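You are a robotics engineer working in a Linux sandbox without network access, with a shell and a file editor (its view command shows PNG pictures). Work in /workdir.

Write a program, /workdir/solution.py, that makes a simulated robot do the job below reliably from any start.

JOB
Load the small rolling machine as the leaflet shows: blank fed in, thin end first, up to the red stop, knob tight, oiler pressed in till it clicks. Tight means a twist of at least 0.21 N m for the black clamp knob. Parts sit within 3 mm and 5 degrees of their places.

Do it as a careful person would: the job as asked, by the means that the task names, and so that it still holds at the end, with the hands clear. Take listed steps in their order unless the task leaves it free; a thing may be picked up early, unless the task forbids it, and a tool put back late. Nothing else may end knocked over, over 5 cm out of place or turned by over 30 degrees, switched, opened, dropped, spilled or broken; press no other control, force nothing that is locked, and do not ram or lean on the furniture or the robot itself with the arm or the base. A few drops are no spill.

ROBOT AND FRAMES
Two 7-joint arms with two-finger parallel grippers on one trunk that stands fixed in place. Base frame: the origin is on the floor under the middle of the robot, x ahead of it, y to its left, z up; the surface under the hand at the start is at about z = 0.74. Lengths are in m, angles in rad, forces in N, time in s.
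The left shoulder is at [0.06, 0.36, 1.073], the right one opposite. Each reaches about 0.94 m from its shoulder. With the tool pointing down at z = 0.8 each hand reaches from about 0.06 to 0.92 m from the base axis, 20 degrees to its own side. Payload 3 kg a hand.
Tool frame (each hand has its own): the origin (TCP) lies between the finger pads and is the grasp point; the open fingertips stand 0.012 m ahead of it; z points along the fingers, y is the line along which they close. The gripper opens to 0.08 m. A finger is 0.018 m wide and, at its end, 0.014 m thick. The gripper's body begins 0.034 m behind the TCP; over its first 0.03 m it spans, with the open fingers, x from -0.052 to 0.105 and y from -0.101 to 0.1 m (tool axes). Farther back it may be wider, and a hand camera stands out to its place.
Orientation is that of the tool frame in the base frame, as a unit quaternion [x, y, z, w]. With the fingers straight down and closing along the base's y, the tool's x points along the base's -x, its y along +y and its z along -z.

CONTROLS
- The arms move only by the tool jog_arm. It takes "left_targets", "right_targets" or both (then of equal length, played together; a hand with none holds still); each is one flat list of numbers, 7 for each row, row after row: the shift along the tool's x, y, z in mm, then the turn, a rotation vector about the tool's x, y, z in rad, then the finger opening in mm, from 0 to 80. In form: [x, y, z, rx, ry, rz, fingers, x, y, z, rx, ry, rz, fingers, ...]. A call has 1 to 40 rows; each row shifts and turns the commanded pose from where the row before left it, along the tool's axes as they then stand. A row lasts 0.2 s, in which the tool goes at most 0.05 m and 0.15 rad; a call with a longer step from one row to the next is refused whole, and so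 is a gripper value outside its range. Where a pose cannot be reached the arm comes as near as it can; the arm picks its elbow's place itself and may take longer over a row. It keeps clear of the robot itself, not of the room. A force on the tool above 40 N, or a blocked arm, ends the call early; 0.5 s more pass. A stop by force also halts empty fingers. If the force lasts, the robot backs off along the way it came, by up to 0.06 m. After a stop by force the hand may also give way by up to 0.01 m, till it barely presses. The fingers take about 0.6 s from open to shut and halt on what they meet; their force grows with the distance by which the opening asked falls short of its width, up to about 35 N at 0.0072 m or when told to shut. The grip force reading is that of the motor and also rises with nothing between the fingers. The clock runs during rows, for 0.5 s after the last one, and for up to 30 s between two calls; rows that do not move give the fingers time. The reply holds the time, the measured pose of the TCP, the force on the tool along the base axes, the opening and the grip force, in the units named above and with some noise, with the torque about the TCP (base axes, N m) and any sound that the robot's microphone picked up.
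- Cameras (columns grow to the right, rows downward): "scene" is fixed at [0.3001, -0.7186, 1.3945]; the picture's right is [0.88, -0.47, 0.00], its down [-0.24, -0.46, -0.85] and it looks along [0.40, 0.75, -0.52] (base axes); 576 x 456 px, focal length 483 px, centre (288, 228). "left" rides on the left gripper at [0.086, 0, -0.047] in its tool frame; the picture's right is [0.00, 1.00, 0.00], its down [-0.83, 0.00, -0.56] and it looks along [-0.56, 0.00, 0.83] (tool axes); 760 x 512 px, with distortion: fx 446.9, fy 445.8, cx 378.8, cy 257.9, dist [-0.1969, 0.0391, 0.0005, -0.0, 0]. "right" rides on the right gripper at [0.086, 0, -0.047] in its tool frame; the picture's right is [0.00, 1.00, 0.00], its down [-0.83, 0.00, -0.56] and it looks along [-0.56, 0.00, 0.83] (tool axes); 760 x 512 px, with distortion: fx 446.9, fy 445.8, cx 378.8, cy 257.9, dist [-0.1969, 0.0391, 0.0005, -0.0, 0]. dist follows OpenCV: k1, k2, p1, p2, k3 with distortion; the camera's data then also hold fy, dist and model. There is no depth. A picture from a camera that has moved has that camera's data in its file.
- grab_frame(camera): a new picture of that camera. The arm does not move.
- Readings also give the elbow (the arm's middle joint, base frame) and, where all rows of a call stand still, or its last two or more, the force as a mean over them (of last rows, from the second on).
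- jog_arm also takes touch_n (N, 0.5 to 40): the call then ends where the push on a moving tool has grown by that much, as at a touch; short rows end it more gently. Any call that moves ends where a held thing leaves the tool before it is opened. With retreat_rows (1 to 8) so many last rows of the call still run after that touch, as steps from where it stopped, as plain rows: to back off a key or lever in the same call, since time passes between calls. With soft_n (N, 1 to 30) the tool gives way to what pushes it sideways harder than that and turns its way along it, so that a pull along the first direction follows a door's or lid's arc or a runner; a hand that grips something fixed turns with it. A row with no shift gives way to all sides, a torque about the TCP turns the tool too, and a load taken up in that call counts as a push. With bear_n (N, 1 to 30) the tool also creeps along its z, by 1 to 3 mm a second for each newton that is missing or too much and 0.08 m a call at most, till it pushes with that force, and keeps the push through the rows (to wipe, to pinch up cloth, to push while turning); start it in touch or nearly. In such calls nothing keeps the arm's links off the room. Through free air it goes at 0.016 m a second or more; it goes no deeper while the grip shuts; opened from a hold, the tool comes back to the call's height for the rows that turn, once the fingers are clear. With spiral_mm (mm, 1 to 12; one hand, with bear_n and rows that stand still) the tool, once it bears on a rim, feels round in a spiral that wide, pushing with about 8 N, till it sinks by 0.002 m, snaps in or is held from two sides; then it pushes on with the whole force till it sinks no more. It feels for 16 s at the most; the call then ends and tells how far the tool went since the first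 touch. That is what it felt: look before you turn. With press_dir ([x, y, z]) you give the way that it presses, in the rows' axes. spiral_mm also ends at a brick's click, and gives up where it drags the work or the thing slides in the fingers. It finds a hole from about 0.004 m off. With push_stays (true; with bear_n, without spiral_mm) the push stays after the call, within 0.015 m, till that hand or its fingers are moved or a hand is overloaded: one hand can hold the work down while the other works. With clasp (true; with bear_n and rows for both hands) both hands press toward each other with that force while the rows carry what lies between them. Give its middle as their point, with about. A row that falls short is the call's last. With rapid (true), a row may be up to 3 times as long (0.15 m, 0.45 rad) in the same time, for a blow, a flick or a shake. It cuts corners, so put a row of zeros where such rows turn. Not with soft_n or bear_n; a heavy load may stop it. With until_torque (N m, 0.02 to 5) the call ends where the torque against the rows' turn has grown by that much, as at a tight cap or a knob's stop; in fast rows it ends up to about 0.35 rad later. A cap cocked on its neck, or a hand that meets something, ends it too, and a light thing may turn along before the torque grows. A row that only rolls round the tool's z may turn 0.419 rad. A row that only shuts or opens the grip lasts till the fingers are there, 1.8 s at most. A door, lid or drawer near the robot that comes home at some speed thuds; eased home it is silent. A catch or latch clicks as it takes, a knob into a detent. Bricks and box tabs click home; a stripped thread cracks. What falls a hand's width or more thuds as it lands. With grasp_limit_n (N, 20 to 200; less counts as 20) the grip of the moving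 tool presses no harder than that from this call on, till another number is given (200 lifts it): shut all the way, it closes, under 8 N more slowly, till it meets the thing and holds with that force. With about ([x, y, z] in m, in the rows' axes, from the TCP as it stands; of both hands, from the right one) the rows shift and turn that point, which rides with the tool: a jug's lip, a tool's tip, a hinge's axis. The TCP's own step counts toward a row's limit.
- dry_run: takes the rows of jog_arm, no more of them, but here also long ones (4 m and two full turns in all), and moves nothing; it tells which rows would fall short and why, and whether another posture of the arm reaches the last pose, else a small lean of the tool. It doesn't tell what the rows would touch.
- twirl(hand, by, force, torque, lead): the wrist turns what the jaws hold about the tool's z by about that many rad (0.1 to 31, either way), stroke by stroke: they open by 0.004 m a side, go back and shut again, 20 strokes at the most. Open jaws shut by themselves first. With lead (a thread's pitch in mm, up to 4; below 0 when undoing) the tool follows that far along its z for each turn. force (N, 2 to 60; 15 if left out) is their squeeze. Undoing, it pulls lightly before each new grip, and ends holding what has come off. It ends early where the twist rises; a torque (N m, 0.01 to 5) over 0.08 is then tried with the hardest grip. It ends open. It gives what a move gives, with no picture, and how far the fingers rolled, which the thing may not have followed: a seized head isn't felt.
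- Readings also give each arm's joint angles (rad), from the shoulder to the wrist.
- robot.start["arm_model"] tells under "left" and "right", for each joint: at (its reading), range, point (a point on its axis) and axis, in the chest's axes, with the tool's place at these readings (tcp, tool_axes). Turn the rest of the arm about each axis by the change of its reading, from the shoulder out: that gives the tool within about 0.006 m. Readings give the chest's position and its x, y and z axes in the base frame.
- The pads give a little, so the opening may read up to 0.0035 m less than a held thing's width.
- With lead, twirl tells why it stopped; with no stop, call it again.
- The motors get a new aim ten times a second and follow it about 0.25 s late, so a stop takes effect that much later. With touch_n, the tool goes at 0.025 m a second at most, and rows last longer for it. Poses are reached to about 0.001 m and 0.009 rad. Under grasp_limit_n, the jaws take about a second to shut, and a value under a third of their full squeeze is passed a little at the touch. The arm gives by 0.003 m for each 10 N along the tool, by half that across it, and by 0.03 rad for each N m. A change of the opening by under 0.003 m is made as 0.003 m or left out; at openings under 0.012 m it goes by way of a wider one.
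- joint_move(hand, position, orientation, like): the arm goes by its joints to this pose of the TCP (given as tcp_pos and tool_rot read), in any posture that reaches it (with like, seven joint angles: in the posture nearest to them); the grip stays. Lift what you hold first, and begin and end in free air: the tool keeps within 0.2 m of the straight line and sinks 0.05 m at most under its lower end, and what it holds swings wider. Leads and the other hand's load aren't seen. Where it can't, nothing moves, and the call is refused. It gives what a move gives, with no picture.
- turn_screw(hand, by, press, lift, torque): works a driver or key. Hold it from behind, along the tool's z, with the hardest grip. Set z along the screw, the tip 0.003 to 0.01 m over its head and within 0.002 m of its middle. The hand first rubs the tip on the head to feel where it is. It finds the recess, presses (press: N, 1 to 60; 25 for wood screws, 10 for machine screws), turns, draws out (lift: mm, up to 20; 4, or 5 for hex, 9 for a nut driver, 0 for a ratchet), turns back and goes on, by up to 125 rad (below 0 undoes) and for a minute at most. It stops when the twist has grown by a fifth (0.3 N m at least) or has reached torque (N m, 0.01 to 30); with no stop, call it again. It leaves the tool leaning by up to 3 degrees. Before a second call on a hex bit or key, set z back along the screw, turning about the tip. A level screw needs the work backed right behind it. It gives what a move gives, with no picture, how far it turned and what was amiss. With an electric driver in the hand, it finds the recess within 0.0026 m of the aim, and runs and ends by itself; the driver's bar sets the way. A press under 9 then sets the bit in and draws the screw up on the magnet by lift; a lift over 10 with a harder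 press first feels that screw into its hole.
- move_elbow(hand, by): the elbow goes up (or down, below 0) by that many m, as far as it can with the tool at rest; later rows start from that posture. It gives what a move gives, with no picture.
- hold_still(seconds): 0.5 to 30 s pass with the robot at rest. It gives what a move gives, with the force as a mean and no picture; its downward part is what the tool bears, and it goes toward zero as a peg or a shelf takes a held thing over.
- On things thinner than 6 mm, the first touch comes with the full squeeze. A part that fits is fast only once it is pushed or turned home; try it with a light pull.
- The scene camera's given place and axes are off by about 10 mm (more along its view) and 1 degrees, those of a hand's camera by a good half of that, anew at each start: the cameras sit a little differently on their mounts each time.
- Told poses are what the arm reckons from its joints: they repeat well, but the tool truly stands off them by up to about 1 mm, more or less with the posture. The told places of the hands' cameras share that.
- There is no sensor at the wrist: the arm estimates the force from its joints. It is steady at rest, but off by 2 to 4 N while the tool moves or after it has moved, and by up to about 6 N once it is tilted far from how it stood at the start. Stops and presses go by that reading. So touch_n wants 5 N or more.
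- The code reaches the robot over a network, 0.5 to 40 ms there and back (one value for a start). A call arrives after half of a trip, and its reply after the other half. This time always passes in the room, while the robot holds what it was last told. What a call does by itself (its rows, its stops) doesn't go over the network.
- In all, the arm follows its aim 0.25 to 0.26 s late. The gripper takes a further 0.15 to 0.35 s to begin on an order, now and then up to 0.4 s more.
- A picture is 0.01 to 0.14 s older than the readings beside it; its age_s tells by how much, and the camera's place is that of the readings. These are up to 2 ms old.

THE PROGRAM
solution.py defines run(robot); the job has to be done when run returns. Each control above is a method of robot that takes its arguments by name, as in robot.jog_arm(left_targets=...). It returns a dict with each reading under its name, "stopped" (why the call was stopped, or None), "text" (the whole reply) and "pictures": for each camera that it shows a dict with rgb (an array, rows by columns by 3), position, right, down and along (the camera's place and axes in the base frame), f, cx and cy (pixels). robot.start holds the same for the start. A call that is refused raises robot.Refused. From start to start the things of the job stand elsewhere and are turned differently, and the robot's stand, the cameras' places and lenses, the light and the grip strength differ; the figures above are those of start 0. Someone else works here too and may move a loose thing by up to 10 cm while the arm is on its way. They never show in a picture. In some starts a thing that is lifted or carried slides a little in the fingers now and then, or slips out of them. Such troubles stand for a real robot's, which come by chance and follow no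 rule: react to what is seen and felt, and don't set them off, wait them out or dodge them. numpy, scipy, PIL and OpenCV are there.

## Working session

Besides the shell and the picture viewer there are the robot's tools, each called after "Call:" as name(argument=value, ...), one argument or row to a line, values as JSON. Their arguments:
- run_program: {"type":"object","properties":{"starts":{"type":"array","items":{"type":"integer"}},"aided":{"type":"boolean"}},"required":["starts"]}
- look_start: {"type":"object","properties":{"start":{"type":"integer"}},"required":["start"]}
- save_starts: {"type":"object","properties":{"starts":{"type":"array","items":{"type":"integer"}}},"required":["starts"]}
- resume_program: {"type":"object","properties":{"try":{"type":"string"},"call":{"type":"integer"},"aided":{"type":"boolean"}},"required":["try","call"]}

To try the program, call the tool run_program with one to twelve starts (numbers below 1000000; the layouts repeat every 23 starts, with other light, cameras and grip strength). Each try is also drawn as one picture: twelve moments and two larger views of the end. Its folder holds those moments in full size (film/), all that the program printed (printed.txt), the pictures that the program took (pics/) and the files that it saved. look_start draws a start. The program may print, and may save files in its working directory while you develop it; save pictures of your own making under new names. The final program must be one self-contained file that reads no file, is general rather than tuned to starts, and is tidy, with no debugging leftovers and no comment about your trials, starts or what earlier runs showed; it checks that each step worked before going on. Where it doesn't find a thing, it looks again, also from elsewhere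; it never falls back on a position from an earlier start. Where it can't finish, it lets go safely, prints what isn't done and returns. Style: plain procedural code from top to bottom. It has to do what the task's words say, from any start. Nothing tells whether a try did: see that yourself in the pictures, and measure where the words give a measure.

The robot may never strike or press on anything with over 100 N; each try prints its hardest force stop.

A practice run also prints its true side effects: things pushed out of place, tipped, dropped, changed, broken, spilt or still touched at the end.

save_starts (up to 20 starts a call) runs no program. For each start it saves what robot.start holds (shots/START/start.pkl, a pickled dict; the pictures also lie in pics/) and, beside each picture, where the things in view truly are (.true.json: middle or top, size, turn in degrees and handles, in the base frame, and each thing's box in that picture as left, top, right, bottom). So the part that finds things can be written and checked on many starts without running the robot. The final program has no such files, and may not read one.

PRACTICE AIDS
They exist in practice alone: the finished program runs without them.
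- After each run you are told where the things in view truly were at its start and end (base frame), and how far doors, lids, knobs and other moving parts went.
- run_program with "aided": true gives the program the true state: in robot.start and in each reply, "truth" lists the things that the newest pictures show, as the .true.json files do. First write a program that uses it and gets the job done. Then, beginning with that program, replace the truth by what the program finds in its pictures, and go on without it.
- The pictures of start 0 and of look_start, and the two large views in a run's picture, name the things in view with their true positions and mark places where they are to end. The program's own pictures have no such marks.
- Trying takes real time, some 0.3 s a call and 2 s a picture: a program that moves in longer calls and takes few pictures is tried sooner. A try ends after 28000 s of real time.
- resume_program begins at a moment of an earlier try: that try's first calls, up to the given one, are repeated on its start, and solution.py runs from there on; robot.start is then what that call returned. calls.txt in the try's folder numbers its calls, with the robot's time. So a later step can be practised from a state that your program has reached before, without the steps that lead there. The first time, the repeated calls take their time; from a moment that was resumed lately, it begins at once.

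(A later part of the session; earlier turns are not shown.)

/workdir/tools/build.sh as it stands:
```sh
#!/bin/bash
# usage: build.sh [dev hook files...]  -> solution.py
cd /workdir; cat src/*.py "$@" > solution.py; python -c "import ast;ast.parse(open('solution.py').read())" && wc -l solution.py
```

```bash
cd /workdir && sed -n 200,490p src/80_act.py
```

```text
        raise Trouble(f"the {plan['name']} is caught")
    rise(hand)
    look_at_load(hand)


# ---------------------------------------------------------------- putting down

def held_pose(hand):
    return tool_pose(hand) @ HELD[hand][1]


def tool_for(hand, pose):
    """The tool pose that brings the held part to this pose."""
    return pose @ inv(HELD[hand][1])


def look_at_load(hand):
    """Fits the held part's pose in the hand to a new picture; gives that view, in which the part hides things."""
    name, in_hand = HELD[hand]
    view = snap(hand)
    tool, model, others = view["tool"], model_of(name), surroundings()
    twist = 0.02 if name in ("stop", "guard", "knob") else 0.004

    def fit_from(slide_x, slide_z, pitch, play):
        guess = tool @ shift(slide_x, 0, slide_z) @ turn(EY, pitch) @ in_hand
        spread = [play, 0.5, play, 0.003, 0.0015 * play ** 3, twist]
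        pose = refine(model, guess, [view], others, spread, [(4, 14)] * (play > 1) + FINE, tool[:3, :3], tool[:3, 3])
        return judge(kind(name), pose, [view], others)

    firm = fit_from(0, 0, 0, 1)
    slid = max((fit_from(-0.85 * far, 0.5 * far, pitch, 3) for far in (-3, 0, 3) for pitch in (-5, 0, 5)), key=lambda f: f["evidence"])
    log("   in hand", name, "%.2f %.2f" % (firm["merit"], slid["merit"]), p6(inv(tool) @ firm["pose"] @ inv(in_hand)), p6(inv(tool) @ slid["pose"] @ inv(in_hand)))
    if max(firm["merit"], slid["merit"]) < 0.45:
        slid = max([slid] + [fit_from(x, z, pitch, 3) for x in (-6, 0, 6) for z in (-4, 3, 10) for pitch in (-30, -15, 0, 15, 30)],
                   key=lambda f: f["evidence"])
        log("   slid", name, "%.2f" % slid["merit"], p6(inv(tool) @ slid["pose"] @ inv(in_hand)))
    fit = slid if slid["merit"] > firm["merit"] + min(0.05 + 0.03 * miss(slid["pose"], firm["pose"])[0], 0.2) else firm
    if fit["merit"] > 0.2:
        HELD[hand] = name, inv(tool) @ fit["pose"]
    return {**view, "fingers": view["fingers"] + [({**model, "slack": -1.0}, held_pose(hand))]}


def bring(plan, way, depth):
    """Brings the held part before the plan's end, which it is to enter by depth along way; gives that end as last seen."""
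    hand, name = plan["hand"], plan["name"]
    in_machine, before = inv(SCENE["machine"]) @ plan["end"], frame(-way * (depth + 4))
    travel(hand, hover(hand, tool_for(hand, before @ plan["end"])))
    views = []
    for _ in range(5):
        views.append(look_at_load(hand))
        machine = steadied(views[:2])
        log("   machine", carry(machine @ inv(SCENE["machine"]), plan["end"][:3, 3]) - plan["end"][:3, 3], p6(inv(SCENE["machine"]) @ machine)[3:])
        goal = nearest_twin(name, machine @ in_machine, held_pose(hand), name == "knob")
        off = miss(held_pose(hand), before @ goal)
        log("   off", np.round(off, 2))
        if off[0] < 3 and off[1] < 1.5:
            return goal
        if not hand_fits(hand, tool_for(hand, goal), plan["release"]):
            break
        ready = tool_for(hand, before @ goal)
        above = raised(ready, max(tool_pose(hand)[2, 3] - ready[2, 3], 8))
        move(hand, line(AIM[hand], above))
        lower(hand, raised(ready, 6))
        move(hand, [ready], still=1)
    raise Trouble(f"the {name} has slid too far in the fingers")


def short_of(hand, goal, way):
    return (goal[:3, 3] - held_pose(hand)[:3, 3]) @ way


def rub_in(hand, goal, press):
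    """Presses the held part down on its rim by so many mm and rubs it round in growing circles, till it sinks."""
    on_rim, centre = tool_pose(hand), frame(goal[:3, 3])
    for steps in np.arange(48).reshape(-1, 8):
        follow(hand, [frame(heading(40 * k) * (1.3 + k / 24) - EZ * press) @ centre @ turn(EZ, 0.8 * np.sin(1.7 * k))
                      @ inv(centre) @ on_rim for k in steps])
        log("   rub", p6(inv(goal) @ held_pose(hand)))
        if tool_pose(hand)[2, 3] < on_rim[2, 3] - 0.6 * press:
            break
    follow(hand, [raised(tool_pose(hand), -press)])


def find_opening(hand, goal, way, depth, sure, tries, press=0):
    """Touches the held part to its opening, a little off each time, till it goes in by sure; gives the goal as found."""
    across = SCENE["machine"][:3, 0]
    for number, (u, v) in enumerate(tries):
        aim = frame(u * across + v * np.cross(across, way)) @ goal
        clear = frame(-way * (depth + 2.5 - short_of(hand, aim, way) + (AIM[hand] - tool_pose(hand))[:3, 3] @ way)) @ AIM[hand]
        if number % 5 == 4 or number and press:
            move(hand, line(AIM[hand], clear), still=1)
            look_at_load(hand)
        move(hand, [clear] + line(clear, tool_for(hand, frame(-way * (depth + 2.5)) @ aim)))
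        stopped = feel(hand, tool_for(hand, frame(-way * (depth - sure - 2)) @ aim), 6, 2.2)
        log("   peck", np.round((u, v), 2), bool(stopped), "in %.1f" % (depth - short_of(hand, aim, way)), p6(held_pose(hand) @ inv(aim) @ frame(aim[:3, 3])) - np.r_[aim[:3, 3], 0, 0, 0], reading(hand, "force"))
        if press and short_of(hand, aim, way) > depth - sure:
            rub_in(hand, aim, press)
            aim = frame(way * short_of(hand, aim, way)) @ held_pose(hand)
        if short_of(hand, aim, way) < depth - sure:
            return aim
    move(hand, line(AIM[hand], tool_for(hand, frame(-way * (depth + 4)) @ goal), 5))
    raise Trouble(f"the {HELD[hand][0]} does not go into its place")


def push_home(hand, goal, way, force):
    """Pushes the held part on till it seats."""
    stopped = feel(hand, tool_for(hand, frame(way * force / 2.5) @ goal), force, 1.5)
    log("   home", bool(stopped), "short %.1f" % short_of(hand, goal, way), reading(hand, "force"))
    look_at_load(hand)
    if short_of(hand, goal, way) > 2.3:
        raise Trouble(f"the {HELD[hand][0]} has not seated")


def let_go(hand, opening):
    """Opens the jaws, notes where the part was left, and lifts the hand clear; gives a view of the part."""
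    follow(hand, line(AIM[hand], tool_pose(hand)))
    name, pose = HELD[hand][0], held_pose(hand)
    del HELD[hand]
    PARTS[name] = pose
    set_jaws(hand, opening)
    move(hand, line(AIM[hand], raised(AIM[hand], 25), 7), still=1)
    view = snap(hand)
    rise(hand)
    return view


def set_down(plan):
    """Stands or lays the held part on the bench, and sees how it has come to rest."""
    hand, name = plan["hand"], plan["name"]
    tilt = angle_between(plan["end"][:3, 2], EZ)
    if plan.get("askew") or all(abs(tilt - abs(degrees)) > 1 for _, degrees in STANCES[kind(name)]):
        return set_down_roughly(plan)
    goal = bring(plan, -EZ, 4)
    feel(hand, tool_for(hand, raised(goal, -4)), 6, 1.5)
    look_again(name, [let_go(hand, plan["release"])])


def set_down_roughly(plan):
    """Sets a part on the bench that was taken askew or will tip there, to be looked for afterwards."""
    hand, tool = plan["hand"], tool_for(plan["hand"], plan["end"])
    travel(hand, hover(hand, tool))
    lower(hand, raised(tool, 14))
    feel(hand, raised(tool, -4), 6, 1.5)
    let_go(hand, max(plan["release"], width(hand) + 14))
    lose(plan["name"])


def put_back(hand):
    """Puts what the hand holds down on the bench, if the arm can."""
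    name = HELD[hand][0]
    look_at_load(hand)
    poses, cost = set_down_poses(name, held_pose(hand)[:3, 3])
    poses = np.reshape([twins(kind(name), pose) for pose in poses], (-1, 4, 4))
    tools = poses @ inv(HELD[hand][1])
    cost = np.repeat(cost, SECTORS[kind(name)]) + ease(hand, tools)
    best = np.argsort(cost)[:150]
    tight, openings = room_for(hand, tools[best], np.full(len(best), width(hand)), obstacle_map(surroundings()))
    k = (cost[best] + tight).argmin()
    if np.isinf(cost[best[k]] + tight[k]):
        raise Trouble(f"there is no place to put the {name} down")
    set_down({"hand": hand, "name": name, "end": poses[best[k]], "release": openings[k]})


# ---------------------------------------------------------------- pushing with the shut fingers

def obstacles_round(name):
    """The obstacles with this part among them, and without it."""
    return obstacle_map(surroundings()), obstacle_map(surroundings(name))


def fingers_at(points, way, reach, with_part, without):
    """The best hand and pose for touching one of these points and pushing on along way so far, with their cost."""
    azimuth = np.degrees(np.arctan2(way[1], way[0]))
    stances = np.array([turn(EY, -lean) @ turn(EX, side) @ turn(EZ, azimuth + yaw) @ DOWN @ shift(0, 0, -7)
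                        for lean in range(0, 46, 5) for side in (0, -20, 20) for yaw in (0, 90, 180, 270)])
    tips = FINGER_SKIN[FINGER_SKIN[:, 2] >= 0]
    stances[:, :3, 3] -= np.outer((carry_all(stances, np.vstack([tips, tips * (1, -1, 1)])) @ way).max(1), way)
    tools = np.vstack([frame(point) @ stances for point in points])
    checks = [(frame(-way * 8) @ tools, with_part)] + [(frame(way * s) @ tools, without) for s in np.linspace(0, reach, 8)]
    costs = {}
    for hand in JAWS:
        cost = np.max([ease(hand, there) for there, _ in checks], 0) + (tools[:, 2, 3] - tools[:, 2, 3].min()) / 10
        gaps = np.where(np.isfinite(cost), GAPS[-1], 0)
        for there, near in checks:
            there = there[gaps > 0]
            gaps[gaps > 0] = np.min([gaps[gaps > 0], gap_of(near, body_points(hand, there), 0.7),
                                     gap_of(near, carry_all(there, finger_points(0)), 0)], 0)
        costs[hand] = cost + np.where(gaps > 0, 10 / gaps.clip(min=1), np.inf)
    hand = min(costs, key=lambda h: costs[h].min())
    return costs[hand].min(), hand, tools[costs[hand].argmin()]


def taking_costs(name, shifts):
    """For each of these shifts of a part, the least cost in a sample of its grasps from above."""
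    grasps, obstacles = GRASPS[kind(name)], obstacle_map(surroundings(name))
    tools = (twins(kind(name), PARTS[name])[:, None] @ grasps["poses"]).reshape(-1, 4, 4)
    some = np.argsort(np.where(above_bench(tools), tools[:, 2, 2] + np.abs(tools[:, 2, 1]), 2))[:240:5]
    widths, own_costs = (np.resize(grasps[key], len(tools))[some] for key in ("widths", "costs"))
    costs = []
    for moved in (frame(way) @ tools[some] for way in shifts):
        hand = min(JAWS, key=lambda h: ease(h, moved).min())
        costs.append((ease(hand, moved) + room_for(hand, moved, widths, obstacles)[0] + own_costs).min())
    return np.array(costs)


def pushes(name):
    """Straight pushes that make a part easier to take, the best first: the gain, the way and the length of each."""
    heights, points = height_map(surroundings(name)), carry(PARTS[name], SKINS[kind(name)])
    ground = cv2.erode(heights, np.ones((7, 7)))
    sunk = (height_at(ground, points) - points[:, 2]).clip(0) + 2
    grid = np.dstack(np.meshgrid(*[corner + np.arange(size) for corner, size in zip(MAP_CORNER, MAP_SIZE)], indexing="ij"))
    room = ndimage.distance_transform_edt(over_bench(grid) & (heights < points[:, 2].min() - SCENE["bench"] + 8)).clip(max=50)
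    lengths, found = np.arange(0, 161, 5), []
    for way in map(heading, range(0, 360, 10)):
        moved = points + lengths[:, None, None] * way
        free = ((height_at(ground, moved) - moved[..., 2] < sunk) & (over_bench(moved) >= over_bench(points))).all(1).cumprod()
        away = np.min([np.linalg.norm(moved.mean(1)[:, :2] - SHOULDER[hand][:2], axis=1) for hand in JAWS], 0)
        worth = height_at(room, moved).mean(1) - 0.2 * (away - 740).clip(0) - 0.04 * lengths
        found += [(worth[k] - worth[0], way, lengths[k]) for k in (2, 4, 7, 11, 16, 23, 32) if free[k]]
    eased = 30 - taking_costs(name, [way * length for _, way, length in found]).clip(max=30)
    return sorted([(gain / 2 + more, *push) for (gain, *push), more in zip(found, eased)], key=lambda push: -push[0])


def plan_push(name, way, length, with_part, without):
    """How the shut fingers can get behind a part and push it so far."""
    points, middle = carry(PARTS[name], SKINS[kind(name)]), middle_of(name)
    strip = points[np.abs((points - middle) @ np.cross(EZ, way)) < 14]
    rear = strip[(strip - middle) @ way < ((strip - middle) @ way).min() + 8]
    low, high = rear[:, 2].min(), rear[:, 2].max()
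    touch = (middle + way * ((rear - middle) @ way).min()) * (1, 1, 0)
    heights = np.linspace(min(low + 7, high), min(low + 30, high), 3)
    cost, hand, tool = fingers_at([touch + EZ * z for z in heights], way, length, with_part, without)
    return {"name": name, "hand": hand, "cost": cost, "tool": tool, "shift": way * length, "act": push}


def plan_drag(name, way, length, with_part, without):
    """How the blank can be pinched, wherever there is room along it, and dragged so far."""
    sweeps = [(frame(way * length * share), np.eye(4), without) for share in (0.25, 0.5, 0.75, 1)]
    choices = options(name, [PARTS[name]], with_part, sweeps, grasps=DRAGS)
    return {**best_move(name, choices, choices), "cost": least(choices), "shift": way * length, "act": drag}


def plan_nudge(name):
    """The best of the pushes for which there is room for the hand."""
    best, best_worth, obstacles = None, -np.inf, obstacles_round(name)
    for number, (gain, way, length) in enumerate(pushes(name)[:60]):
        if gain - 2 < best_worth:
            break
        for planner in [plan_push] + [plan_drag] * (name == "blank" and number < 12):
            plan = planner(name, way, length, *obstacles)
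            log("   push", planner.__name__, "%.1f" % gain, way, length, "%.1f" % plan["cost"])
            if gain - plan["cost"] > best_worth:
                best, best_worth = plan, gain - plan["cost"]
    if best is None:
        lose(name)
        raise Trouble(f"the {name} can neither be taken nor pushed")
    return best


def push(plan):
    hand, name, tool, way = plan["hand"], plan["name"], plan["tool"], unit(plan["shift"])
    behind = frame(-8 * way) @ tool
    JAWS[hand] = 0.0
    travel(hand, hover(hand, behind))
    lose(name)
    lower(hand, behind)
    feel(hand, frame(plan["shift"]) @ tool, 12, 4)
    LAST_SEEN[name] += tool_pose(hand)[:3, 3] - tool[:3, 3]
    move(hand, line(AIM[hand], frame(-6 * way) @ tool_pose(hand), 3))
    rise(hand)


def drag(plan):
    grip(plan)
    feel(plan["hand"], frame(plan["shift"] + 1.5 * EZ) @ AIM[plan["hand"]], 12, 4)
    let_go(plan["hand"], plan["opening"])
    lose(plan["name"])


def nudge(name):
    """Moves a part that cannot be taken over the bench into more room, to be looked for there."""
    plan = plan_nudge(name)
    plan["act"](plan)
```

```bash
cd /workdir && cat src/85_steps.py src/90_job.py
```

```text
# ---------------------------------------------------------------- the steps of the leaflet

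# For each kind of part: the way in which it enters its place, how far, and how far short of it the jaws let go.
ENTRY = {"rest": (-EZ, 6, 0), "stop": (-EZ, 12, 0), "bush": (EY, 26, 8), "blank": (-EZ, 14, 0), "pusher": (-EZ, 76, 0),
         "knob": (-EZ, 8, 8), "oiler": (-EZ, 9, 0), "guard": (-EZ, 12, 0)}
TIP = 4.5                             # the degrees by which the guard is tipped as it enters
SIDEWAYS = sorted(product(range(-3, 4), repeat=2), key=lambda shifts: np.hypot(*shifts))[:37]


def machine_way(way):
    return SCENE["machine"][:3, :3] @ way


def drop_off(name):
    """Where the jaws let go of the part."""
    way, _, short = ENTRY[kind(name)]
    return frame(-machine_way(way * short + EY * FEED * (name == "blank"))) @ place_of(name)


def in_place(name):
    return max(np.array(apart(name, PARTS[name], place_of(name))) / (3.2, 5.0)) < 1 or name == "knob" and started(name)


def started(name):
    """Whether the part is in its place, or on the way into it."""
    if name not in WAY_IN:
        return in_place(name)
    own, (first, last) = inv(place_of(name)) @ PARTS[name], WAY_IN[name]
    return np.hypot(*own[:2, 3]) < 3.5 and first < own[2, 3] < last and angle_between(own[:3, 2], EZ) < 6


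def end_options(name, left_out=()):
    """The grasps with which the part can be brought into its place, and the knob turned there."""
    way, depth, short = ENTRY[kind(name)]
    end, before = drop_off(name), -machine_way(way) * (depth - short + 4)
    others = surroundings(name, *left_out)
    changes = {"bush": [frame(before)], "knob": spun(np.eye(4), end[:3, 3], (-50, 50)),
               "guard": [tipped(end, 0, 3, -4, TIP)]}.get(name, ())
    poses = spun(end, end[:3, 3], range(0, 60, 10) if name == "knob" else (0,))
    return options(name, poses, obstacle_map(others + [(model_of(name), end)]),
                   [(change, np.eye(4), obstacle_map(others)) for change in changes], (end[:3, 3] + before, height_map(others)))


def watch(name, views, changes=(np.eye(4),)):
    """Fits a part on the machine to close views, trying these changes of its pose; gives the machine as seen there."""
    machine = steadied(views)
    fit = fit_near(name, [machine @ inv(SCENE["machine"]) @ PARTS[name] @ change for change in changes], views)
    log("   watch", name, "%.2f" % fit["merit"], p6(inv(machine @ PLACES[name]) @ nearest_twin(name, fit["pose"], place_of(name))))
    if fit["merit"] < SEEN:
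        lose(name)
        raise Trouble(f"the {name} is not where it was left")
    PARTS[name] = SCENE["machine"] @ inv(machine) @ fit["pose"]
    return machine


def widest_stroke(hand, tool, centre):
    """The longest clockwise turn, up to 210 degrees, that the hand can make about the stud, as tool poses."""
    tools = spun(tool, centre, np.arange(720, 0, -7.5))
    tight = room_for(hand, tools, np.full(len(tools), 33.0), obstacle_map(surroundings("knob")))[0]
    runs = ndimage.label((strain(hand, tools) < 2.5) & np.isfinite(tight))[0]
    stroke = tools[runs == np.bincount(runs, minlength=2)[1:].argmax() + 1]
    return stroke[max(len(stroke) - 29, 0) // 2:][:29]


def start_thread(plan):
    """Sets the held knob on the stud and turns it, till a light pull shows that the thread has caught."""
    hand = plan["hand"]
    stroke = widest_stroke(hand, tool_for(hand, plan["end"]), plan["end"][:3, 3])[:21]
    if len(stroke) < 5:
        raise Trouble("the hand cannot turn the knob as it holds it")
    for u, v in SIDEWAYS[:5]:
        goal = shift(u, v, 0) @ bring({**plan, "end": stroke[0] @ HELD[hand][1]}, -EZ, 0)
        move(hand, [tool_for(hand, raised(goal, 3))])
        stopped = feel(hand, tool_for(hand, raised(goal, -3)), 6, 1.5)
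        log("   on stud", bool(stopped), p6(inv(goal) @ held_pose(hand)), reading(hand, "force"), len(stroke))
        follow(hand, spun(AIM[hand], goal[:3, 3], -7.5 * np.arange(1, len(stroke))), until_torque=0.5)
        low = tool_pose(hand)
        log("   turned", p6(inv(goal) @ held_pose(hand)), reading(hand, "force"))
        follow(hand, [low, raised(low, 2), raised(low, 4)], still=2)
        log("   pull", p6(inv(goal) @ held_pose(hand)), reading(hand, "force"))
        if tool_pose(hand)[2, 3] - low[2, 3] < 2.3:
            follow(hand, [low])
            return
    raise Trouble("the knob's thread does not catch")


def tipped(goal, x, y, z, tilt):
    """The change that tips the guard about its feet's near corners, and sets these so far off their slots' rims."""
    corner = frame(goal[:3, 3], SCENE["machine"][:3, :3]) @ shift(0, -28, 0)
    return corner @ shift(x, y, 12 + z) @ turn(EX, tilt) @ inv(corner)


def tip_in(hand, goal):
    """Sets the guard's feet into their slots corners first, and rights it against the slots' ends; gives the goal as found."""
    def tool(*place):
        return tool_for(hand, tipped(goal, *place) @ goal)

    for x in (0, -1, 1, -2, 2, -0.5, 0.5, -1.5, 1.5, -3, 3):
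        move(hand, line(AIM[hand], tool(x, 2.5, 2.5, TIP), 4, 0.03))
        feel(hand, tool(x, 2.5, -3, TIP), 6, 2.2)
        log("   tip", x, p6(inv(tool(x, 2.5, 0, TIP) @ HELD[hand][1]) @ held_pose(hand)), reading(hand, "force"))
        if tool_pose(hand)[2, 3] < tool(x, 2.5, -1.7, TIP)[2, 3]:
            follow(hand, [tool(x, y, -2.5, TIP) for y in (1, -0.5, -2, -3.5)]
                   + [tool(x, -3.5, -2.5, TIP * s) for s in (0.75, 0.5, 0.25, 0)])
            log("   level", p6(inv(goal) @ held_pose(hand)), reading(hand, "force"))
            follow(hand, [tool(x, -3, -4, 0), tool(x, -2, -5.5, 0), tool(x, -1, -7, 0)], touch_n=9)
            log("   righted", p6(inv(goal) @ held_pose(hand)), reading(hand, "force"))
            if short_of(hand, goal, -EZ) < 7:
                return frame(machine_way(EX) * x) @ goal
        move(hand, line(AIM[hand], raised(AIM[hand], 7), 3.6), still=1)
        look_at_load(hand)
    raise Trouble("the guard does not go into its slots")


def insert(plan):
    """Carries the held part to its opening and feels it in."""
    hand, name = plan["hand"], plan["name"]
    way, depth, short = ENTRY[kind(name)]
    way, depth = machine_way(way), depth - short
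    goal = bring(plan, way, depth)
    if name == "blank":
        feel(hand, tool_for(hand, goal), 6)
    elif name == "bush":
        feel(hand, tool_for(hand, find_opening(hand, goal, way, depth, 13, SIDEWAYS)), 12)
    elif name == "pusher":
        goal = find_opening(hand, goal, way, depth, 8, SIDEWAYS)
        feel(hand, tool_for(hand, raised(goal, 12)), 15, 4)
        push_home(hand, find_opening(hand, goal, way, 6, 3.5, [(0, 0)] * 5, 5), way, 10)
    elif name == "oiler":
        HEARD.clear()
        feel(hand, tool_for(hand, raised(find_opening(hand, goal, way, depth, 3.5, SIDEWAYS), -11)), 28, 1.5)
    elif name == "stop":
        push_home(hand, find_opening(hand, goal, way, depth, 6, SIDEWAYS), way, 10)
    elif name == "guard":
        push_home(hand, tip_in(hand, goal), way, 10)
    else:
        push_home(hand, find_opening(hand, goal, way, depth, 3.5, SIDEWAYS[:9], 3.5), way, 10)
    log("   left at", p6(inv(goal) @ held_pose(hand)), reading(hand, "force"))


def put_in(plan):
    """Leaves the held part in its place, or on the way into it, and sees that it stays there."""
    hand, name = plan["hand"], plan["name"]
    start_thread(plan) if name == "knob" else insert(plan)
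    view = let_go(hand, plan["release"])
    changes = [shift(0, 0, z) for z in ((0, -4, 4, 8) if name in WAY_IN else (0,))]
    watch(name, [view] if shows(view, name) else views_round(middle_of(name)), changes)


def still_to_go(name):
    """How far a part that enters along its own axis stands short of its place."""
    return abs((inv(place_of(name)) @ PARTS[name])[2, 3])


def get_behind(name, rear, way, changes):
    """Sets the shut fingers behind a part, after a look at it; gives the hand and its pose when the part is home."""
    short = still_to_go(name)
    cost, hand, tool = fingers_at(carry(place_of(name), [(0, 0, rear)]) - way * short, way, short, *obstacles_round(name))
    if np.isinf(cost):
        raise Trouble(f"the fingers cannot get at the {name}")
    home = frame(way * short) @ tool
    JAWS[hand] = 50.0
    travel(hand, hover(hand, frame(-way * 8) @ tool))
    view = snap(hand)
    if shows(view, name):
        home = watch(name, [view], changes) @ inv(SCENE["machine"]) @ home
    if not started(name):
        raise Trouble(f"the {name} does not lie as it should")
    behind = frame(-way * (still_to_go(name) + 8)) @ home
    set_jaws(hand, 0)
    move(hand, line(AIM[hand], hover(hand, behind)))
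    lower(hand, behind)
    return hand, home


def stand_back(hand, name, way, changes):
    """Draws the fingers back from a part that they have pushed, and sees whether it is home."""
    move(hand, line(AIM[hand], frame(-way * 12) @ tool_pose(hand), 4))
    rise(hand)
    JAWS[hand] = 50.0
    follow(hand, [], still=2)
    PARTS[name] = place_of(name)
    views = [snap(hand)]
    watch(name, views if shows(views[0], name) else views_round(middle_of(name)), changes)
    if still_to_go(name) > 1.8:
        raise Trouble(f"the {name} is not yet home")


def push_bush():
    way, changes = machine_way(EY), [shift(0, 0, z) for z in (0, -4, -8)]
    hand, home = get_behind("bush", -12, way, changes)
    stopped = feel(hand, frame(way * 7) @ home, 22)
    log("   bush pushed", stopped, p6(tool_pose(hand))[:3] - home[:3, 3], reading(hand, "force"))
    stand_back(hand, "bush", way, changes)


def feed_blank():
    way = machine_way(EY)
    changes = [shift(0, 0, z) @ turn(EX, flip) for flip in (0, 180) for z in (0, -4, 4, -8, 8, -14, 14, -20, 20)]
    hand, home = get_behind("blank", -150, way, changes)
    stopped = feel(hand, frame(-way * 5) @ home, 14, 4)
    log("   blank pushed", stopped, p6(tool_pose(hand))[:3] - home[:3, 3], reading(hand, "force"))
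    PARTS["blank"] = frame(way * ((tool_pose(hand)[:3, 3] - home[:3, 3]) @ way)) @ place_of("blank")
    if stopped:
        raise Trouble("the blank sticks")
    feel(hand, frame(way * 0.6) @ home, 8, 2.8)
    log("   blank home", p6(tool_pose(hand))[:3] - home[:3, 3], reading(hand, "force"))
    stand_back(hand, "blank", way, changes[:5])


def tighten_knob():
    """Turns the knob stroke by stroke, till it is down on the pusher and no longer follows the fingers."""
    centre, turns = carry(place_of("knob"), (0, 0, 20)), [turn(EZ, yaw) for yaw in (0, 15, 30, 45)]
    strokes = [(hand, widest_stroke(hand, frame(centre) @ DOWN @ turn(EY, lean), centre), abs(lean))
               for hand in JAWS for lean in (0, 10, -10, 20, -20, 30, -30)]
    hand, stroke, _ = max(strokes, key=lambda s: len(s[1]) - s[2] / 3)
    log("   strokes", hand, len(stroke), _)
    if len(stroke) < 5:
        raise Trouble("no hand can turn the knob")
    JAWS[hand] = 48.0
    travel(hand, hover(hand, stroke[0]))
    stroke = watch("knob", [snap(hand)], turns) @ inv(SCENE["machine"]) @ stroke
    lower(hand, stroke[0])
    watch("knob", [snap(hand)], turns)
    idle = 0
    for _ in range(80):
        before = PARTS["knob"]
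        rows = len(stroke) - 1 if still_to_go("knob") > 1.5 else 12 if len(stroke) > 12 and not idle else 4
        set_jaws(hand, 0)
        stopped = follow(hand, stroke[1:rows + 1], until_torque=0.4)
        log("   stroke", rows, bool(stopped), reading(hand, "force"), reading(hand, "torque"), width(hand), reading(hand, "grip_force"))
        set_jaws(hand, 48)
        reached = int(np.argmin([miss(pose, tool_pose(hand))[1] for pose in stroke]))
        move(hand, stroke[reached::-1], still=1)
        watch("knob", [snap(hand)], turns)
        idle = idle + 1 if still_to_go("knob") < 1.2 and apart("knob", PARTS["knob"], before)[1] < 10 else 0
        if idle == 2:
            mark_("tight")
            return rise(hand)
    raise Trouble("the knob does not get tight")


def clicked():
    return any(word in sound for sound in HEARD for word in ("snap", "click"))


def press_oiler():
    """Presses on the oiler's cap with the shut fingers, unless it has clicked already."""
    if not clicked():
        changes = [shift(0, 0, z) for z in (0, 3)]
        hand, home = get_behind("oiler", 46, -EZ, changes)
        stopped = feel(hand, raised(home, -14), 31, 1.2)
        log("   oiler pressed", stopped, p6(tool_pose(hand))[:3] - home[:3, 3], reading(hand, "force"))
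        stand_back(hand, "oiler", -EZ, changes)
    if not clicked():
        raise Trouble("the oiler has not clicked")


FINISH = {"bush": push_bush, "blank": feed_blank, "knob": tighten_knob, "oiler": press_oiler}

# ---------------------------------------------------------------- making room

FUMBLES = {}                          # for each part, how often in a row it could not be picked up
AWKWARD = 11.0                        # the cost from which it is worth moving another part out of the way


def covered(name, pose, margin, left_out):
    """Whether another loose part stands over this one at that pose, or within the margin of doing so."""
    heights = height_map([(model_of(n), PARTS[n]) for n in loose_parts() if n != name and n not in left_out])
    points = carry(pose, SKINS[kind(name)])
    return (height_at(widened(heights, margin), points) > points[:, 2].clip(SCENE["bench"]) + 12).any()


def taking_cost(name, left_out=()):
    return np.inf if covered(name, PARTS[name], 0, left_out) else least(start_options(name, left_out))


def fitting_cost(name, left_out=()):
    if covered(name, drop_off(name), 30 if name == "blank" else 12, left_out):
        return np.inf
    return least(end_options(name, left_out))


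def neighbours(name, pose, within):
    """The other loose parts that come so near to this one at that pose, the nearest first."""
    points = carry(pose, SKINS[kind(name)][::7])[:, None, :2]
    gaps = {other: np.linalg.norm(points - carry(PARTS[other], SKINS[kind(other)][::7])[:, :2], axis=-1).min()
            for other in loose_parts() if other != name}
    return sorted([other for other in gaps if gaps[other] < within], key=gaps.get)


def hindrance(name, pose, cost_of):
    """The loose part without which it would be clearly easier to handle this one at that pose, if there is one."""
    cost = cost_of(name)
    near = neighbours(name, pose, 150) if cost > AWKWARD else []
    for left_out in [[other] for other in near] + [near] * (len(near) > 1):
        if cost_of(name, left_out) < cost - 3:
            return left_out[0]
    return next(iter(neighbours(name, pose, 40)), None) if np.isinf(cost) else None


def hemmed_in_by(name):
    """A later part that would be hard to take once this one is fitted, if there is one."""
    for other in neighbours(name, place_of(name), 110):
        now = taking_cost(other, loose_parts())
        lying, PARTS[name] = PARTS[name], place_of(name)
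        DONE.append(name)
        then = taking_cost(other, loose_parts())
        PARTS[DONE.pop()] = lying
        if then > max(AWKWARD, now + 3):
            return other
    return None


def next_move(name):
    """The next move toward getting this part fitted: the part to move, the plan for it, and how that ends."""
    other = hindrance(name, drop_off(name), fitting_cost) or hemmed_in_by(name)
    mover, spared = other or name, set()
    for _ in range(2):
        blocker = hindrance(mover, PARTS[mover], taking_cost)
        if blocker is None:
            break
        mover, spared = blocker, (spared | {mover}) - {blocker}
    starts, aside = start_options(mover), other or mover != name
    if np.isinf(least(starts)) or FUMBLES.get(mover, 0) >= 3:
        return mover, None, nudge
    ends = end_options(mover, loose_parts() if aside else ())
    direct = best_move(mover, starts, ends)
    if aside or np.isinf(direct["cost"]) or direct["askew"]:
        direct = {"cost": np.inf}
    detour = by_way_of_bench(mover, starts, ends, spared) if direct["cost"] > 9 else {"cost": np.inf}
    log("   plan", name, "via", other, mover, direct.get("hand"), "direct %.1f detour %.1f" % (direct["cost"], detour["cost"]))
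    if np.isinf(min(direct["cost"], detour["cost"])):
        return mover, None, nudge
    if direct["cost"] < detour["cost"] + 3:
        return mover, direct, put_in
    return mover, detour, set_down


def choose_rest():
    """The two rests are alike: the one that is easier to take goes in first."""
    rests = ["front rest", "rear rest"]
    if not any(started(name) for name in rests) and taking_cost(rests[1]) < taking_cost(rests[0]):
        PARTS.update(zip(rests, [PARTS[name] for name in reversed(rests)]))


# ---------------------------------------------------------------- the job

TRIES = 15                            # attempts at one step before it is given up


def work_on(name):
    """One attempt to get a part fitted, from wherever it is."""
    free_hands()
    for _ in range(6):
        find_missing()
        if name == "front rest" and "rear rest" not in DONE:
            choose_rest()
        if started(name):
            mark_("finish " + name)
            return FINISH[name]() if name in FINISH else None
        mover, plan, finish = next_move(name)
        if plan is None:
            FUMBLES[mover] = 0
            nudge(mover)
        else:
            FUMBLES[mover] = FUMBLES.get(mover, 0) + 1
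            pick(plan)
            FUMBLES[mover] = 0
            finish(plan)
    raise Trouble(f"the {name} has not got to its place")


def free_hands():
    """After a trouble: puts down what is still held, and lifts both hands clear."""
    for hand in JAWS:
        if hand in HELD:
            if feel(hand, hover(hand, tool_pose(hand)), 14, 4):
                let_go(hand, width(hand) + 12)
            else:
                put_back(hand)
        elif miss(tool_pose(hand), hover(hand, tool_pose(hand)))[0] > 31 or JAWS[hand] < width(hand) - 4:
            if JAWS[hand] < width(hand) - 4:
                set_jaws(hand, width(hand) + 12)
            try:
                rise(hand)
            except OutOfReach:
                unwind(hand)


def get_bearings(views):
    """Looks the bench over, and finds the machine, the leaflet and the parts; the views so far tell where to look."""
    free_hands()
    for hand in JAWS:
        find_mount(hand, views)
    SCENE["machine"] = spot_machine(views, SCENE["bench"])[1]
    views[:] = survey()
    machine = calibrate(spot_machine(views, SCENE["bench"])[1], views, [])
    log(p6(machine), [p6(m) for m in MOUNT.values()], edge_support(MACHINE, machine, views, []))
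    if edge_support(MACHINE, machine, views, [])[0] < SEEN:
        raise Trouble("the machine is not to be seen")
    SCENE.update(machine=machine, bench=machine[2, 3])
    SCENE.update(leaflet=find_leaflet(views), top=find_top(views))
    SCENE["ground"] = height_map(surroundings(*PARTS))
    for name in SEARCH_ORDER:
        find(name, views)


def inspect():
    """Looks the loaded machine over; a part that is not in its place counts as not done."""
    views = views_round(carry(SCENE["machine"], (0, -200, 60))) + views_round(carry(SCENE["machine"], (0, 0, 80)))
    for name in PLACES:
        fit = best_fit(kind(name), [PARTS[name]], views, surroundings(name))
        PARTS[name] = fit["pose"]
        log("   inspect", name, "%.2f" % fit["merit"], np.round(apart(name, fit["pose"], place_of(name)), 1))
        if fit["merit"] < 0.2 or not in_place(name):
            DONE.remove(name)
            lose(name)


def attempt(what, step, *arguments):
    """Runs a step, and tells whether it went without trouble."""
    try:
        step(*arguments)
    except Trouble as trouble:
        log("TROUBLE", trouble)
        print(f"{what}: {trouble}")
        return False
    return True


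def load_machine():
    """Works through the leaflet, trying each step again after a trouble, and looks the result over."""
    tries = dict.fromkeys(PLACES, 0)
    while len(DONE) < len(PLACES):
        name = next(n for n in PLACES if n not in DONE)
        tries[name] += 1
        if tries[name] > TRIES:
            return
        mark_(name)
        if attempt(name, work_on, name):
            DONE.append(name)
        if len(DONE) == len(PLACES):
            attempt("last look", inspect)


def withdraw():
    free_hands()
    for hand in JAWS:
        park(hand)


def run(robot):
    views = connect(robot)
    if any(attempt("first look", get_bearings, views) for _ in range(3)):
        load_machine()
    if not any(attempt("withdrawing", withdraw) for _ in range(3)):
        print("The hands could not be drawn clear.")
    left = [name for name in PLACES if name not in DONE]
    print(f"Not done: {', '.join(left)}." if left else "The machine is loaded.")
```

```bash
cd /workdir && tools/build.sh dev/hook_log.py && cp -r src /tmp/src_bak8
```

```text
2466 solution.py
```

Call:
run_program(
  starts=[69,70,71,72,73,74,75,76],
)

```text
start 69: the program ran to its end; ended at 945 s after 502 calls; force stops 0; side effects: none; picture: runs/049_start69/film.png
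truly, at the start (base frame, m): green vee rest middle [0.545, 0.207, 0.769], turned -159.0 degrees; green vee rest middle [0.64, -0.056, 0.769], turned -49.0 degrees; red depth stop middle [0.641, 0.34, 0.796], turned -84.0 degrees; bronze guide bush middle [0.678, 0.431, 0.756], turned 61.0 degrees; short steel blank middle [0.685, -0.07, 0.766], turned -90.0 degrees; blue pusher block middle [0.56, -0.096, 0.774], turned -103.0 degrees; clear die guard middle [0.786, -0.327, 0.803], turned -129.0 degrees; black clamp knob middle [0.617, -0.226, 0.752], turned -140.0 degrees; brass drip oiler middle [0.574, 0.325, 0.752], turned -116.0 degrees
truly, at the end (base frame, m): green vee rest middle [0.785, 0.049, 0.785], turned -90.0 degrees; green vee rest middle [0.785, -0.047, 0.785], turned 90.0 degrees; red depth stop middle [0.785, 0.238, 0.812], turned 0.0 degrees; bronze guide bush middle [0.785, 0.137, 0.81], turned -90.0 degrees; short steel blank middle [0.785, 0.078, 0.81], turned -90.0 degrees; blue pusher block middle [0.796, -0.1, 0.79], turned -90.0 degrees; clear die guard middle [0.785, 0.195, 0.819], turned -90.0 degrees; black clamp knob middle [0.808, -0.108, 0.836], turned -47.0 degrees; brass drip oiler middle [0.785, 0.143, 0.864], turned -130.0 degrees
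oiler: the oiler has slipped out of the fingers
The machine is loaded.

start 70: the program ran to its end; ended at 858 s after 462 calls; force stops 0; side effects: none; picture: runs/049_start70/film.png
truly, at the start (base frame, m): green vee rest middle [0.665, -0.221, 0.769], turned 178.0 degrees; green vee rest middle [0.593, -0.16, 0.769], turned 134.0 degrees; red depth stop middle [0.603, 0.07, 0.796], turned -114.0 degrees; bronze guide bush middle [0.657, -0.013, 0.756], turned -107.0 degrees; short steel blank middle [0.735, -0.22, 0.766], turned -90.0 degrees; blue pusher block middle [0.681, -0.108, 0.774], turned 93.0 degrees; clear die guard middle [0.804, -0.496, 0.803], turned 45.0 degrees; black clamp knob middle [0.777, -0.2, 0.752], turned 34.0 degrees; brass drip oiler middle [0.704, 0.035, 0.756], turned -32.0 degrees
truly, at the end (base frame, m): green vee rest middle [0.835, -0.101, 0.785], turned -90.0 degrees; green vee rest middle [0.835, -0.197, 0.785], turned 90.0 degrees; red depth stop middle [0.835, 0.089, 0.812], turned -90.0 degrees; bronze guide bush middle [0.835, -0.013, 0.81], turned -90.0 degrees; short steel blank middle [0.835, -0.072, 0.81], turned -90.0 degrees; blue pusher block middle [0.846, -0.249, 0.79], turned -90.0 degrees; clear die guard middle [0.834, 0.045, 0.819], turned 90.0 degrees; black clamp knob middle [0.858, -0.258, 0.836], turned 95.0 degrees; brass drip oiler middle [0.835, -0.007, 0.864], turned 121.0 degrees
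oiler: the oiler is no longer where it was
The machine is loaded.

start 71: the program ran to its end; ended at 332 s after 182 calls; force stops 0; side effects: short blank is still touched; picture: runs/049_start71/film.png
truly, at the start (base frame, m): green vee rest middle [0.61, 0.148, 0.769], turned -47.0 degrees; green vee rest middle [0.642, 0.072, 0.769], turned 26.0 degrees; red depth stop middle [0.622, 0.384, 0.796], turned -76.0 degrees; bronze guide bush middle [0.582, 0.234, 0.756], turned -100.0 degrees; short steel blank middle [0.685, -0.02, 0.766], turned -90.0 degrees; blue pusher block middle [0.597, -0.025, 0.774], turned 55.0 degrees; clear die guard middle [0.834, -0.305, 0.803], turned -6.0 degrees; black clamp knob middle [0.547, 0.102, 0.752], turned -96.0 degrees; brass drip oiler middle [0.556, 0.311, 0.752], turned -109.0 degrees
truly, at the end (base frame, m): green vee rest middle [0.785, 0.098, 0.785], turned -90.0 degrees; green vee rest middle [0.785, 0.002, 0.785], turned 90.0 degrees; red depth stop middle [0.785, 0.288, 0.812], turned 0.0 degrees; bronze guide bush middle [0.785, 0.187, 0.81], turned -90.0 degrees; short steel blank middle [0.793, -0.003, 1.214], turned -90.0 degrees; blue pusher block middle [0.597, -0.025, 0.774], turned 55.0 degrees; clear die guard middle [0.834, -0.305, 0.803], turned -6.0 degrees; black clamp knob middle [0.547, 0.102, 0.752], turned -96.0 degrees; brass drip oiler middle [0.556, 0.311, 0.752], turned -109.0 degrees
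blank: the blank has slid too far in the fingers
blank: there is no place to put the blank down
blank: there is no place to put the blank down
blank: there is no place to put the blank down
blank: there is no place to put the blank down
blank: there is no place to put the blank down
blank: there is no place to put the blank down
blank: there is no place to put the blank down
blank: there is no place to put the blank down
blank: there is no place to put the blank down
blank: there is no place to put the blank down
blank: there is no place to put the blank down
blank: there is no place to put the blank down
blank: there is no place to put the blank down
blank: there is no place to put the blank down
withdrawing: there is no place to put the blank down
withdrawing: there is no place to put the blank down
withdrawing: there is no place to put the blank down
The hands could not be drawn clear.
Not done: blank, pusher, knob, oiler, guard.

start 72: the program ran to its end; ended at 1470 s after 926 calls; force stops 2, the hardest at 40 N; side effects: none; picture: runs/049_start72/film.png
truly, at the start (base frame, m): green vee rest middle [0.727, -0.443, 0.769], turned 23.0 degrees; green vee rest middle [0.884, -0.43, 0.769], turned 110.0 degrees; red depth stop middle [0.753, 0.047, 0.796], turned -83.0 degrees; bronze guide bush middle [0.611, -0.222, 0.756], turned -125.0 degrees; short steel blank middle [0.685, -0.42, 0.766], turned -90.0 degrees; blue pusher block middle [0.614, -0.383, 0.774], turned -176.0 degrees; clear die guard middle [0.804, -0.564, 0.803], turned -99.0 degrees; black clamp knob middle [0.663, -0.614, 0.752], turned -145.0 degrees; brass drip oiler middle [0.541, -0.233, 0.752], turned 0.0 degrees
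truly, at the end (base frame, m): green vee rest middle [0.785, -0.301, 0.785], turned 90.0 degrees; green vee rest middle [0.785, -0.398, 0.785], turned 90.0 degrees; red depth stop middle [0.785, -0.112, 0.812], turned -89.0 degrees; bronze guide bush middle [0.66, 0.098, 0.756], turned -180.0 degrees; short steel blank middle [0.685, -0.42, 0.766], turned -90.0 degrees; blue pusher block middle [0.614, -0.383, 0.774], turned -176.0 degrees; clear die guard middle [0.804, -0.564, 0.803], turned -99.0 degrees; black clamp knob middle [0.663, -0.614, 0.752], turned -145.0 degrees; brass drip oiler middle [0.541, -0.233, 0.752], turned 0.0 degrees
bush: the bush is not where it was left
bush: the bush does not lie as it should
bush: the bush lies otherwise than it seemed
bush: the right hand was stopped on its way: stopped in row 5 (right hand): the force on the tool passed its limit at 40 N (the readings are from after the stop); the commanded pose is now the measured one
bush: the bush is no longer where it was
bush: the right hand was stopped on its way: stopped in row 2 (right hand): the force on the tool passed its limit at 40 N (the readings are from after the stop); the commanded pose is now the measured one
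bush: the right hand met something on its way down
bush: the right hand met something on its way down
bush: the right hand met something on its way down
bush: the bush is no longer where it was
bush: the bush does not go into its place
bush: the bush does not go into its place
bush: the bush does not go into its place
bush: the bush does not go into its place
bush: the bush does not go into its place
Not done: bush, blank, pusher, knob, oiler, guard.

start 73: the program ran to its end; ended at 1062 s after 558 calls; force stops 0; side effects: none; picture: runs/049_start73/film.png
truly, at the start (base frame, m): green vee rest middle [0.615, 0.012, 0.769], turned 96.0 degrees; green vee rest middle [0.682, -0.006, 0.769], turned -17.0 degrees; red depth stop middle [0.622, 0.295, 0.796], turned -88.0 degrees; bronze guide bush middle [0.603, 0.124, 0.756], turned -5.0 degrees; short steel blank middle [0.735, -0.07, 0.766], turned -90.0 degrees; blue pusher block middle [0.608, -0.194, 0.774], turned 151.0 degrees; clear die guard middle [0.826, -0.313, 0.803], turned -70.0 degrees; black clamp knob middle [0.601, -0.108, 0.752], turned -6.0 degrees; brass drip oiler middle [0.673, 0.124, 0.752], turned -47.0 degrees
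truly, at the end (base frame, m): green vee rest middle [0.835, -0.047, 0.785], turned 90.0 degrees; green vee rest middle [0.835, 0.049, 0.785], turned 90.0 degrees; red depth stop middle [0.835, 0.24, 0.812], turned 90.0 degrees; bronze guide bush middle [0.835, 0.137, 0.81], turned -90.0 degrees; short steel blank middle [0.835, 0.08, 0.81], turned -90.0 degrees; blue pusher block middle [0.846, -0.099, 0.79], turned -90.0 degrees; clear die guard middle [0.835, 0.194, 0.819], turned 90.0 degrees; black clamp knob middle [0.858, -0.108, 0.836], turned -81.0 degrees; brass drip oiler middle [0.835, 0.143, 0.864], turned -151.0 degrees
pusher: the pusher is no longer where it was
guard: the guard does not go into its slots
guard: the guard is no longer where it was
The machine is loaded.

start 74: the program ran to its end; ended at 865 s after 461 calls; force stops 0; side effects: none; picture: runs/049_start74/film.png
truly, at the start (base frame, m): green vee rest middle [0.57, 0.213, 0.769], turned 169.0 degrees; green vee rest middle [0.616, 0.014, 0.769], turned 101.0 degrees; red depth stop middle [0.763, 0.469, 0.796], turned -123.0 degrees; bronze guide bush middle [0.578, 0.356, 0.756], turned 145.0 degrees; short steel blank middle [0.685, -0.02, 0.766], turned -90.0 degrees; blue pusher block middle [0.668, -0.23, 0.774], turned 98.0 degrees; clear die guard middle [0.815, -0.273, 0.803], turned 98.0 degrees; black clamp knob middle [0.87, -0.113, 0.752], turned -81.0 degrees; brass drip oiler middle [0.609, -0.15, 0.752], turned -17.0 degrees
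truly, at the end (base frame, m): green vee rest middle [0.785, 0.003, 0.785], turned 90.0 degrees; green vee rest middle [0.785, 0.099, 0.785], turned 90.0 degrees; red depth stop middle [0.785, 0.289, 0.812], turned 0.0 degrees; bronze guide bush middle [0.785, 0.187, 0.81], turned -90.0 degrees; short steel blank middle [0.785, 0.127, 0.81], turned -90.0 degrees; blue pusher block middle [0.796, -0.049, 0.79], turned -90.0 degrees; clear die guard middle [0.786, 0.244, 0.819], turned 90.0 degrees; black clamp knob middle [0.808, -0.058, 0.836], turned 0.0 degrees; brass drip oiler middle [0.785, 0.193, 0.864], turned -160.0 degrees
The machine is loaded.

start 75: the program ran to its end; ended at 776 s after 435 calls; force stops 0; side effects: drip oiler is still touched; picture: runs/049_start75/film.png
truly, at the start (base frame, m): green vee rest middle [0.573, -0.009, 0.769], turned 11.0 degrees; green vee rest middle [0.534, 0.129, 0.769], turned -75.0 degrees; red depth stop middle [0.571, 0.181, 0.796], turned -93.0 degrees; bronze guide bush middle [0.597, -0.142, 0.756], turned -30.0 degrees; short steel blank middle [0.685, -0.22, 0.766], turned -90.0 degrees; blue pusher block middle [0.611, -0.401, 0.774], turned 21.0 degrees; clear die guard middle [0.775, -0.49, 0.803], turned -51.0 degrees; black clamp knob middle [0.574, -0.246, 0.752], turned 99.0 degrees; brass drip oiler middle [0.576, -0.315, 0.752], turned 73.0 degrees
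truly, at the end (base frame, m): green vee rest middle [0.785, -0.102, 0.785], turned 90.0 degrees; green vee rest middle [0.785, -0.198, 0.785], turned -90.0 degrees; red depth stop middle [0.785, 0.088, 0.812], turned -90.0 degrees; bronze guide bush middle [0.785, -0.013, 0.81], turned -90.0 degrees; short steel blank middle [0.785, -0.072, 0.81], turned -90.0 degrees; blue pusher block middle [0.796, -0.249, 0.79], turned -90.0 degrees; clear die guard middle [0.775, -0.49, 0.803], turned -51.0 degrees; black clamp knob middle [0.808, -0.258, 0.836], turned 161.0 degrees; brass drip oiler middle [0.791, -0.005, 1.279], turned 171.0 degrees
oiler: the oiler does not go into its place
oiler: there is no place to put the oiler down
oiler: there is no place to put the oiler down
oiler: there is no place to put the oiler down
oiler: there is no place to put the oiler down
oiler: there is no place to put the oiler down
oiler: there is no place to put the oiler down
oiler: there is no place to put the oiler down
oiler: there is no place to put the oiler down
oiler: there is no place to put the oiler down
oiler: there is no place to put the oiler down
oiler: there is no place to put the oiler down
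oiler: there is no place to put the oiler down
oiler: there is no place to put the oiler down
oiler: there is no place to put the oiler down
withdrawing: there is no place to put the oiler down
withdrawing: there is no place to put the oiler down
withdrawing: there is no place to put the oiler down
The hands could not be drawn clear.
Not done: oiler, guard.

start 76: the program ran to its end; ended at 922 s after 457 calls; force stops 0; side effects: none; picture: runs/049_start76/film.png
truly, at the start (base frame, m): green vee rest middle [0.609, 0.335, 0.769], turned -104.0 degrees; green vee rest middle [0.698, -0.356, 0.769], turned -86.0 degrees; red depth stop middle [0.724, 0.364, 0.796], turned -77.0 degrees; bronze guide bush middle [0.614, 0.064, 0.756], turned -10.0 degrees; short steel blank middle [0.609, -0.188, 0.747], turned -101.0 degrees; blue pusher block middle [0.555, 0.161, 0.774], turned 180.0 degrees; clear die guard middle [0.802, -0.24, 0.803], turned -54.0 degrees; black clamp knob middle [0.537, -0.191, 0.752], turned 140.0 degrees; brass drip oiler middle [0.555, 0.029, 0.752], turned -8.0 degrees
truly, at the end (base frame, m): green vee rest middle [0.785, -0.097, 0.785], turned -90.0 degrees; green vee rest middle [0.785, -0.001, 0.785], turned -90.0 degrees; red depth stop middle [0.785, 0.189, 0.812], turned 90.0 degrees; bronze guide bush middle [0.785, 0.087, 0.81], turned -90.0 degrees; short steel blank middle [0.785, 0.028, 0.81], turned -90.0 degrees; blue pusher block middle [0.796, -0.15, 0.79], turned -90.0 degrees; clear die guard middle [0.786, 0.145, 0.819], turned -90.0 degrees; black clamp knob middle [0.808, -0.158, 0.836], turned 143.0 degrees; brass drip oiler middle [0.785, 0.093, 0.864], turned -120.0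 degrees
blank: the guard has slipped out of the fingers
blank: the blank lies otherwise than it seemed
knob: the knob has slipped out of the fingers
The machine is loaded.
```

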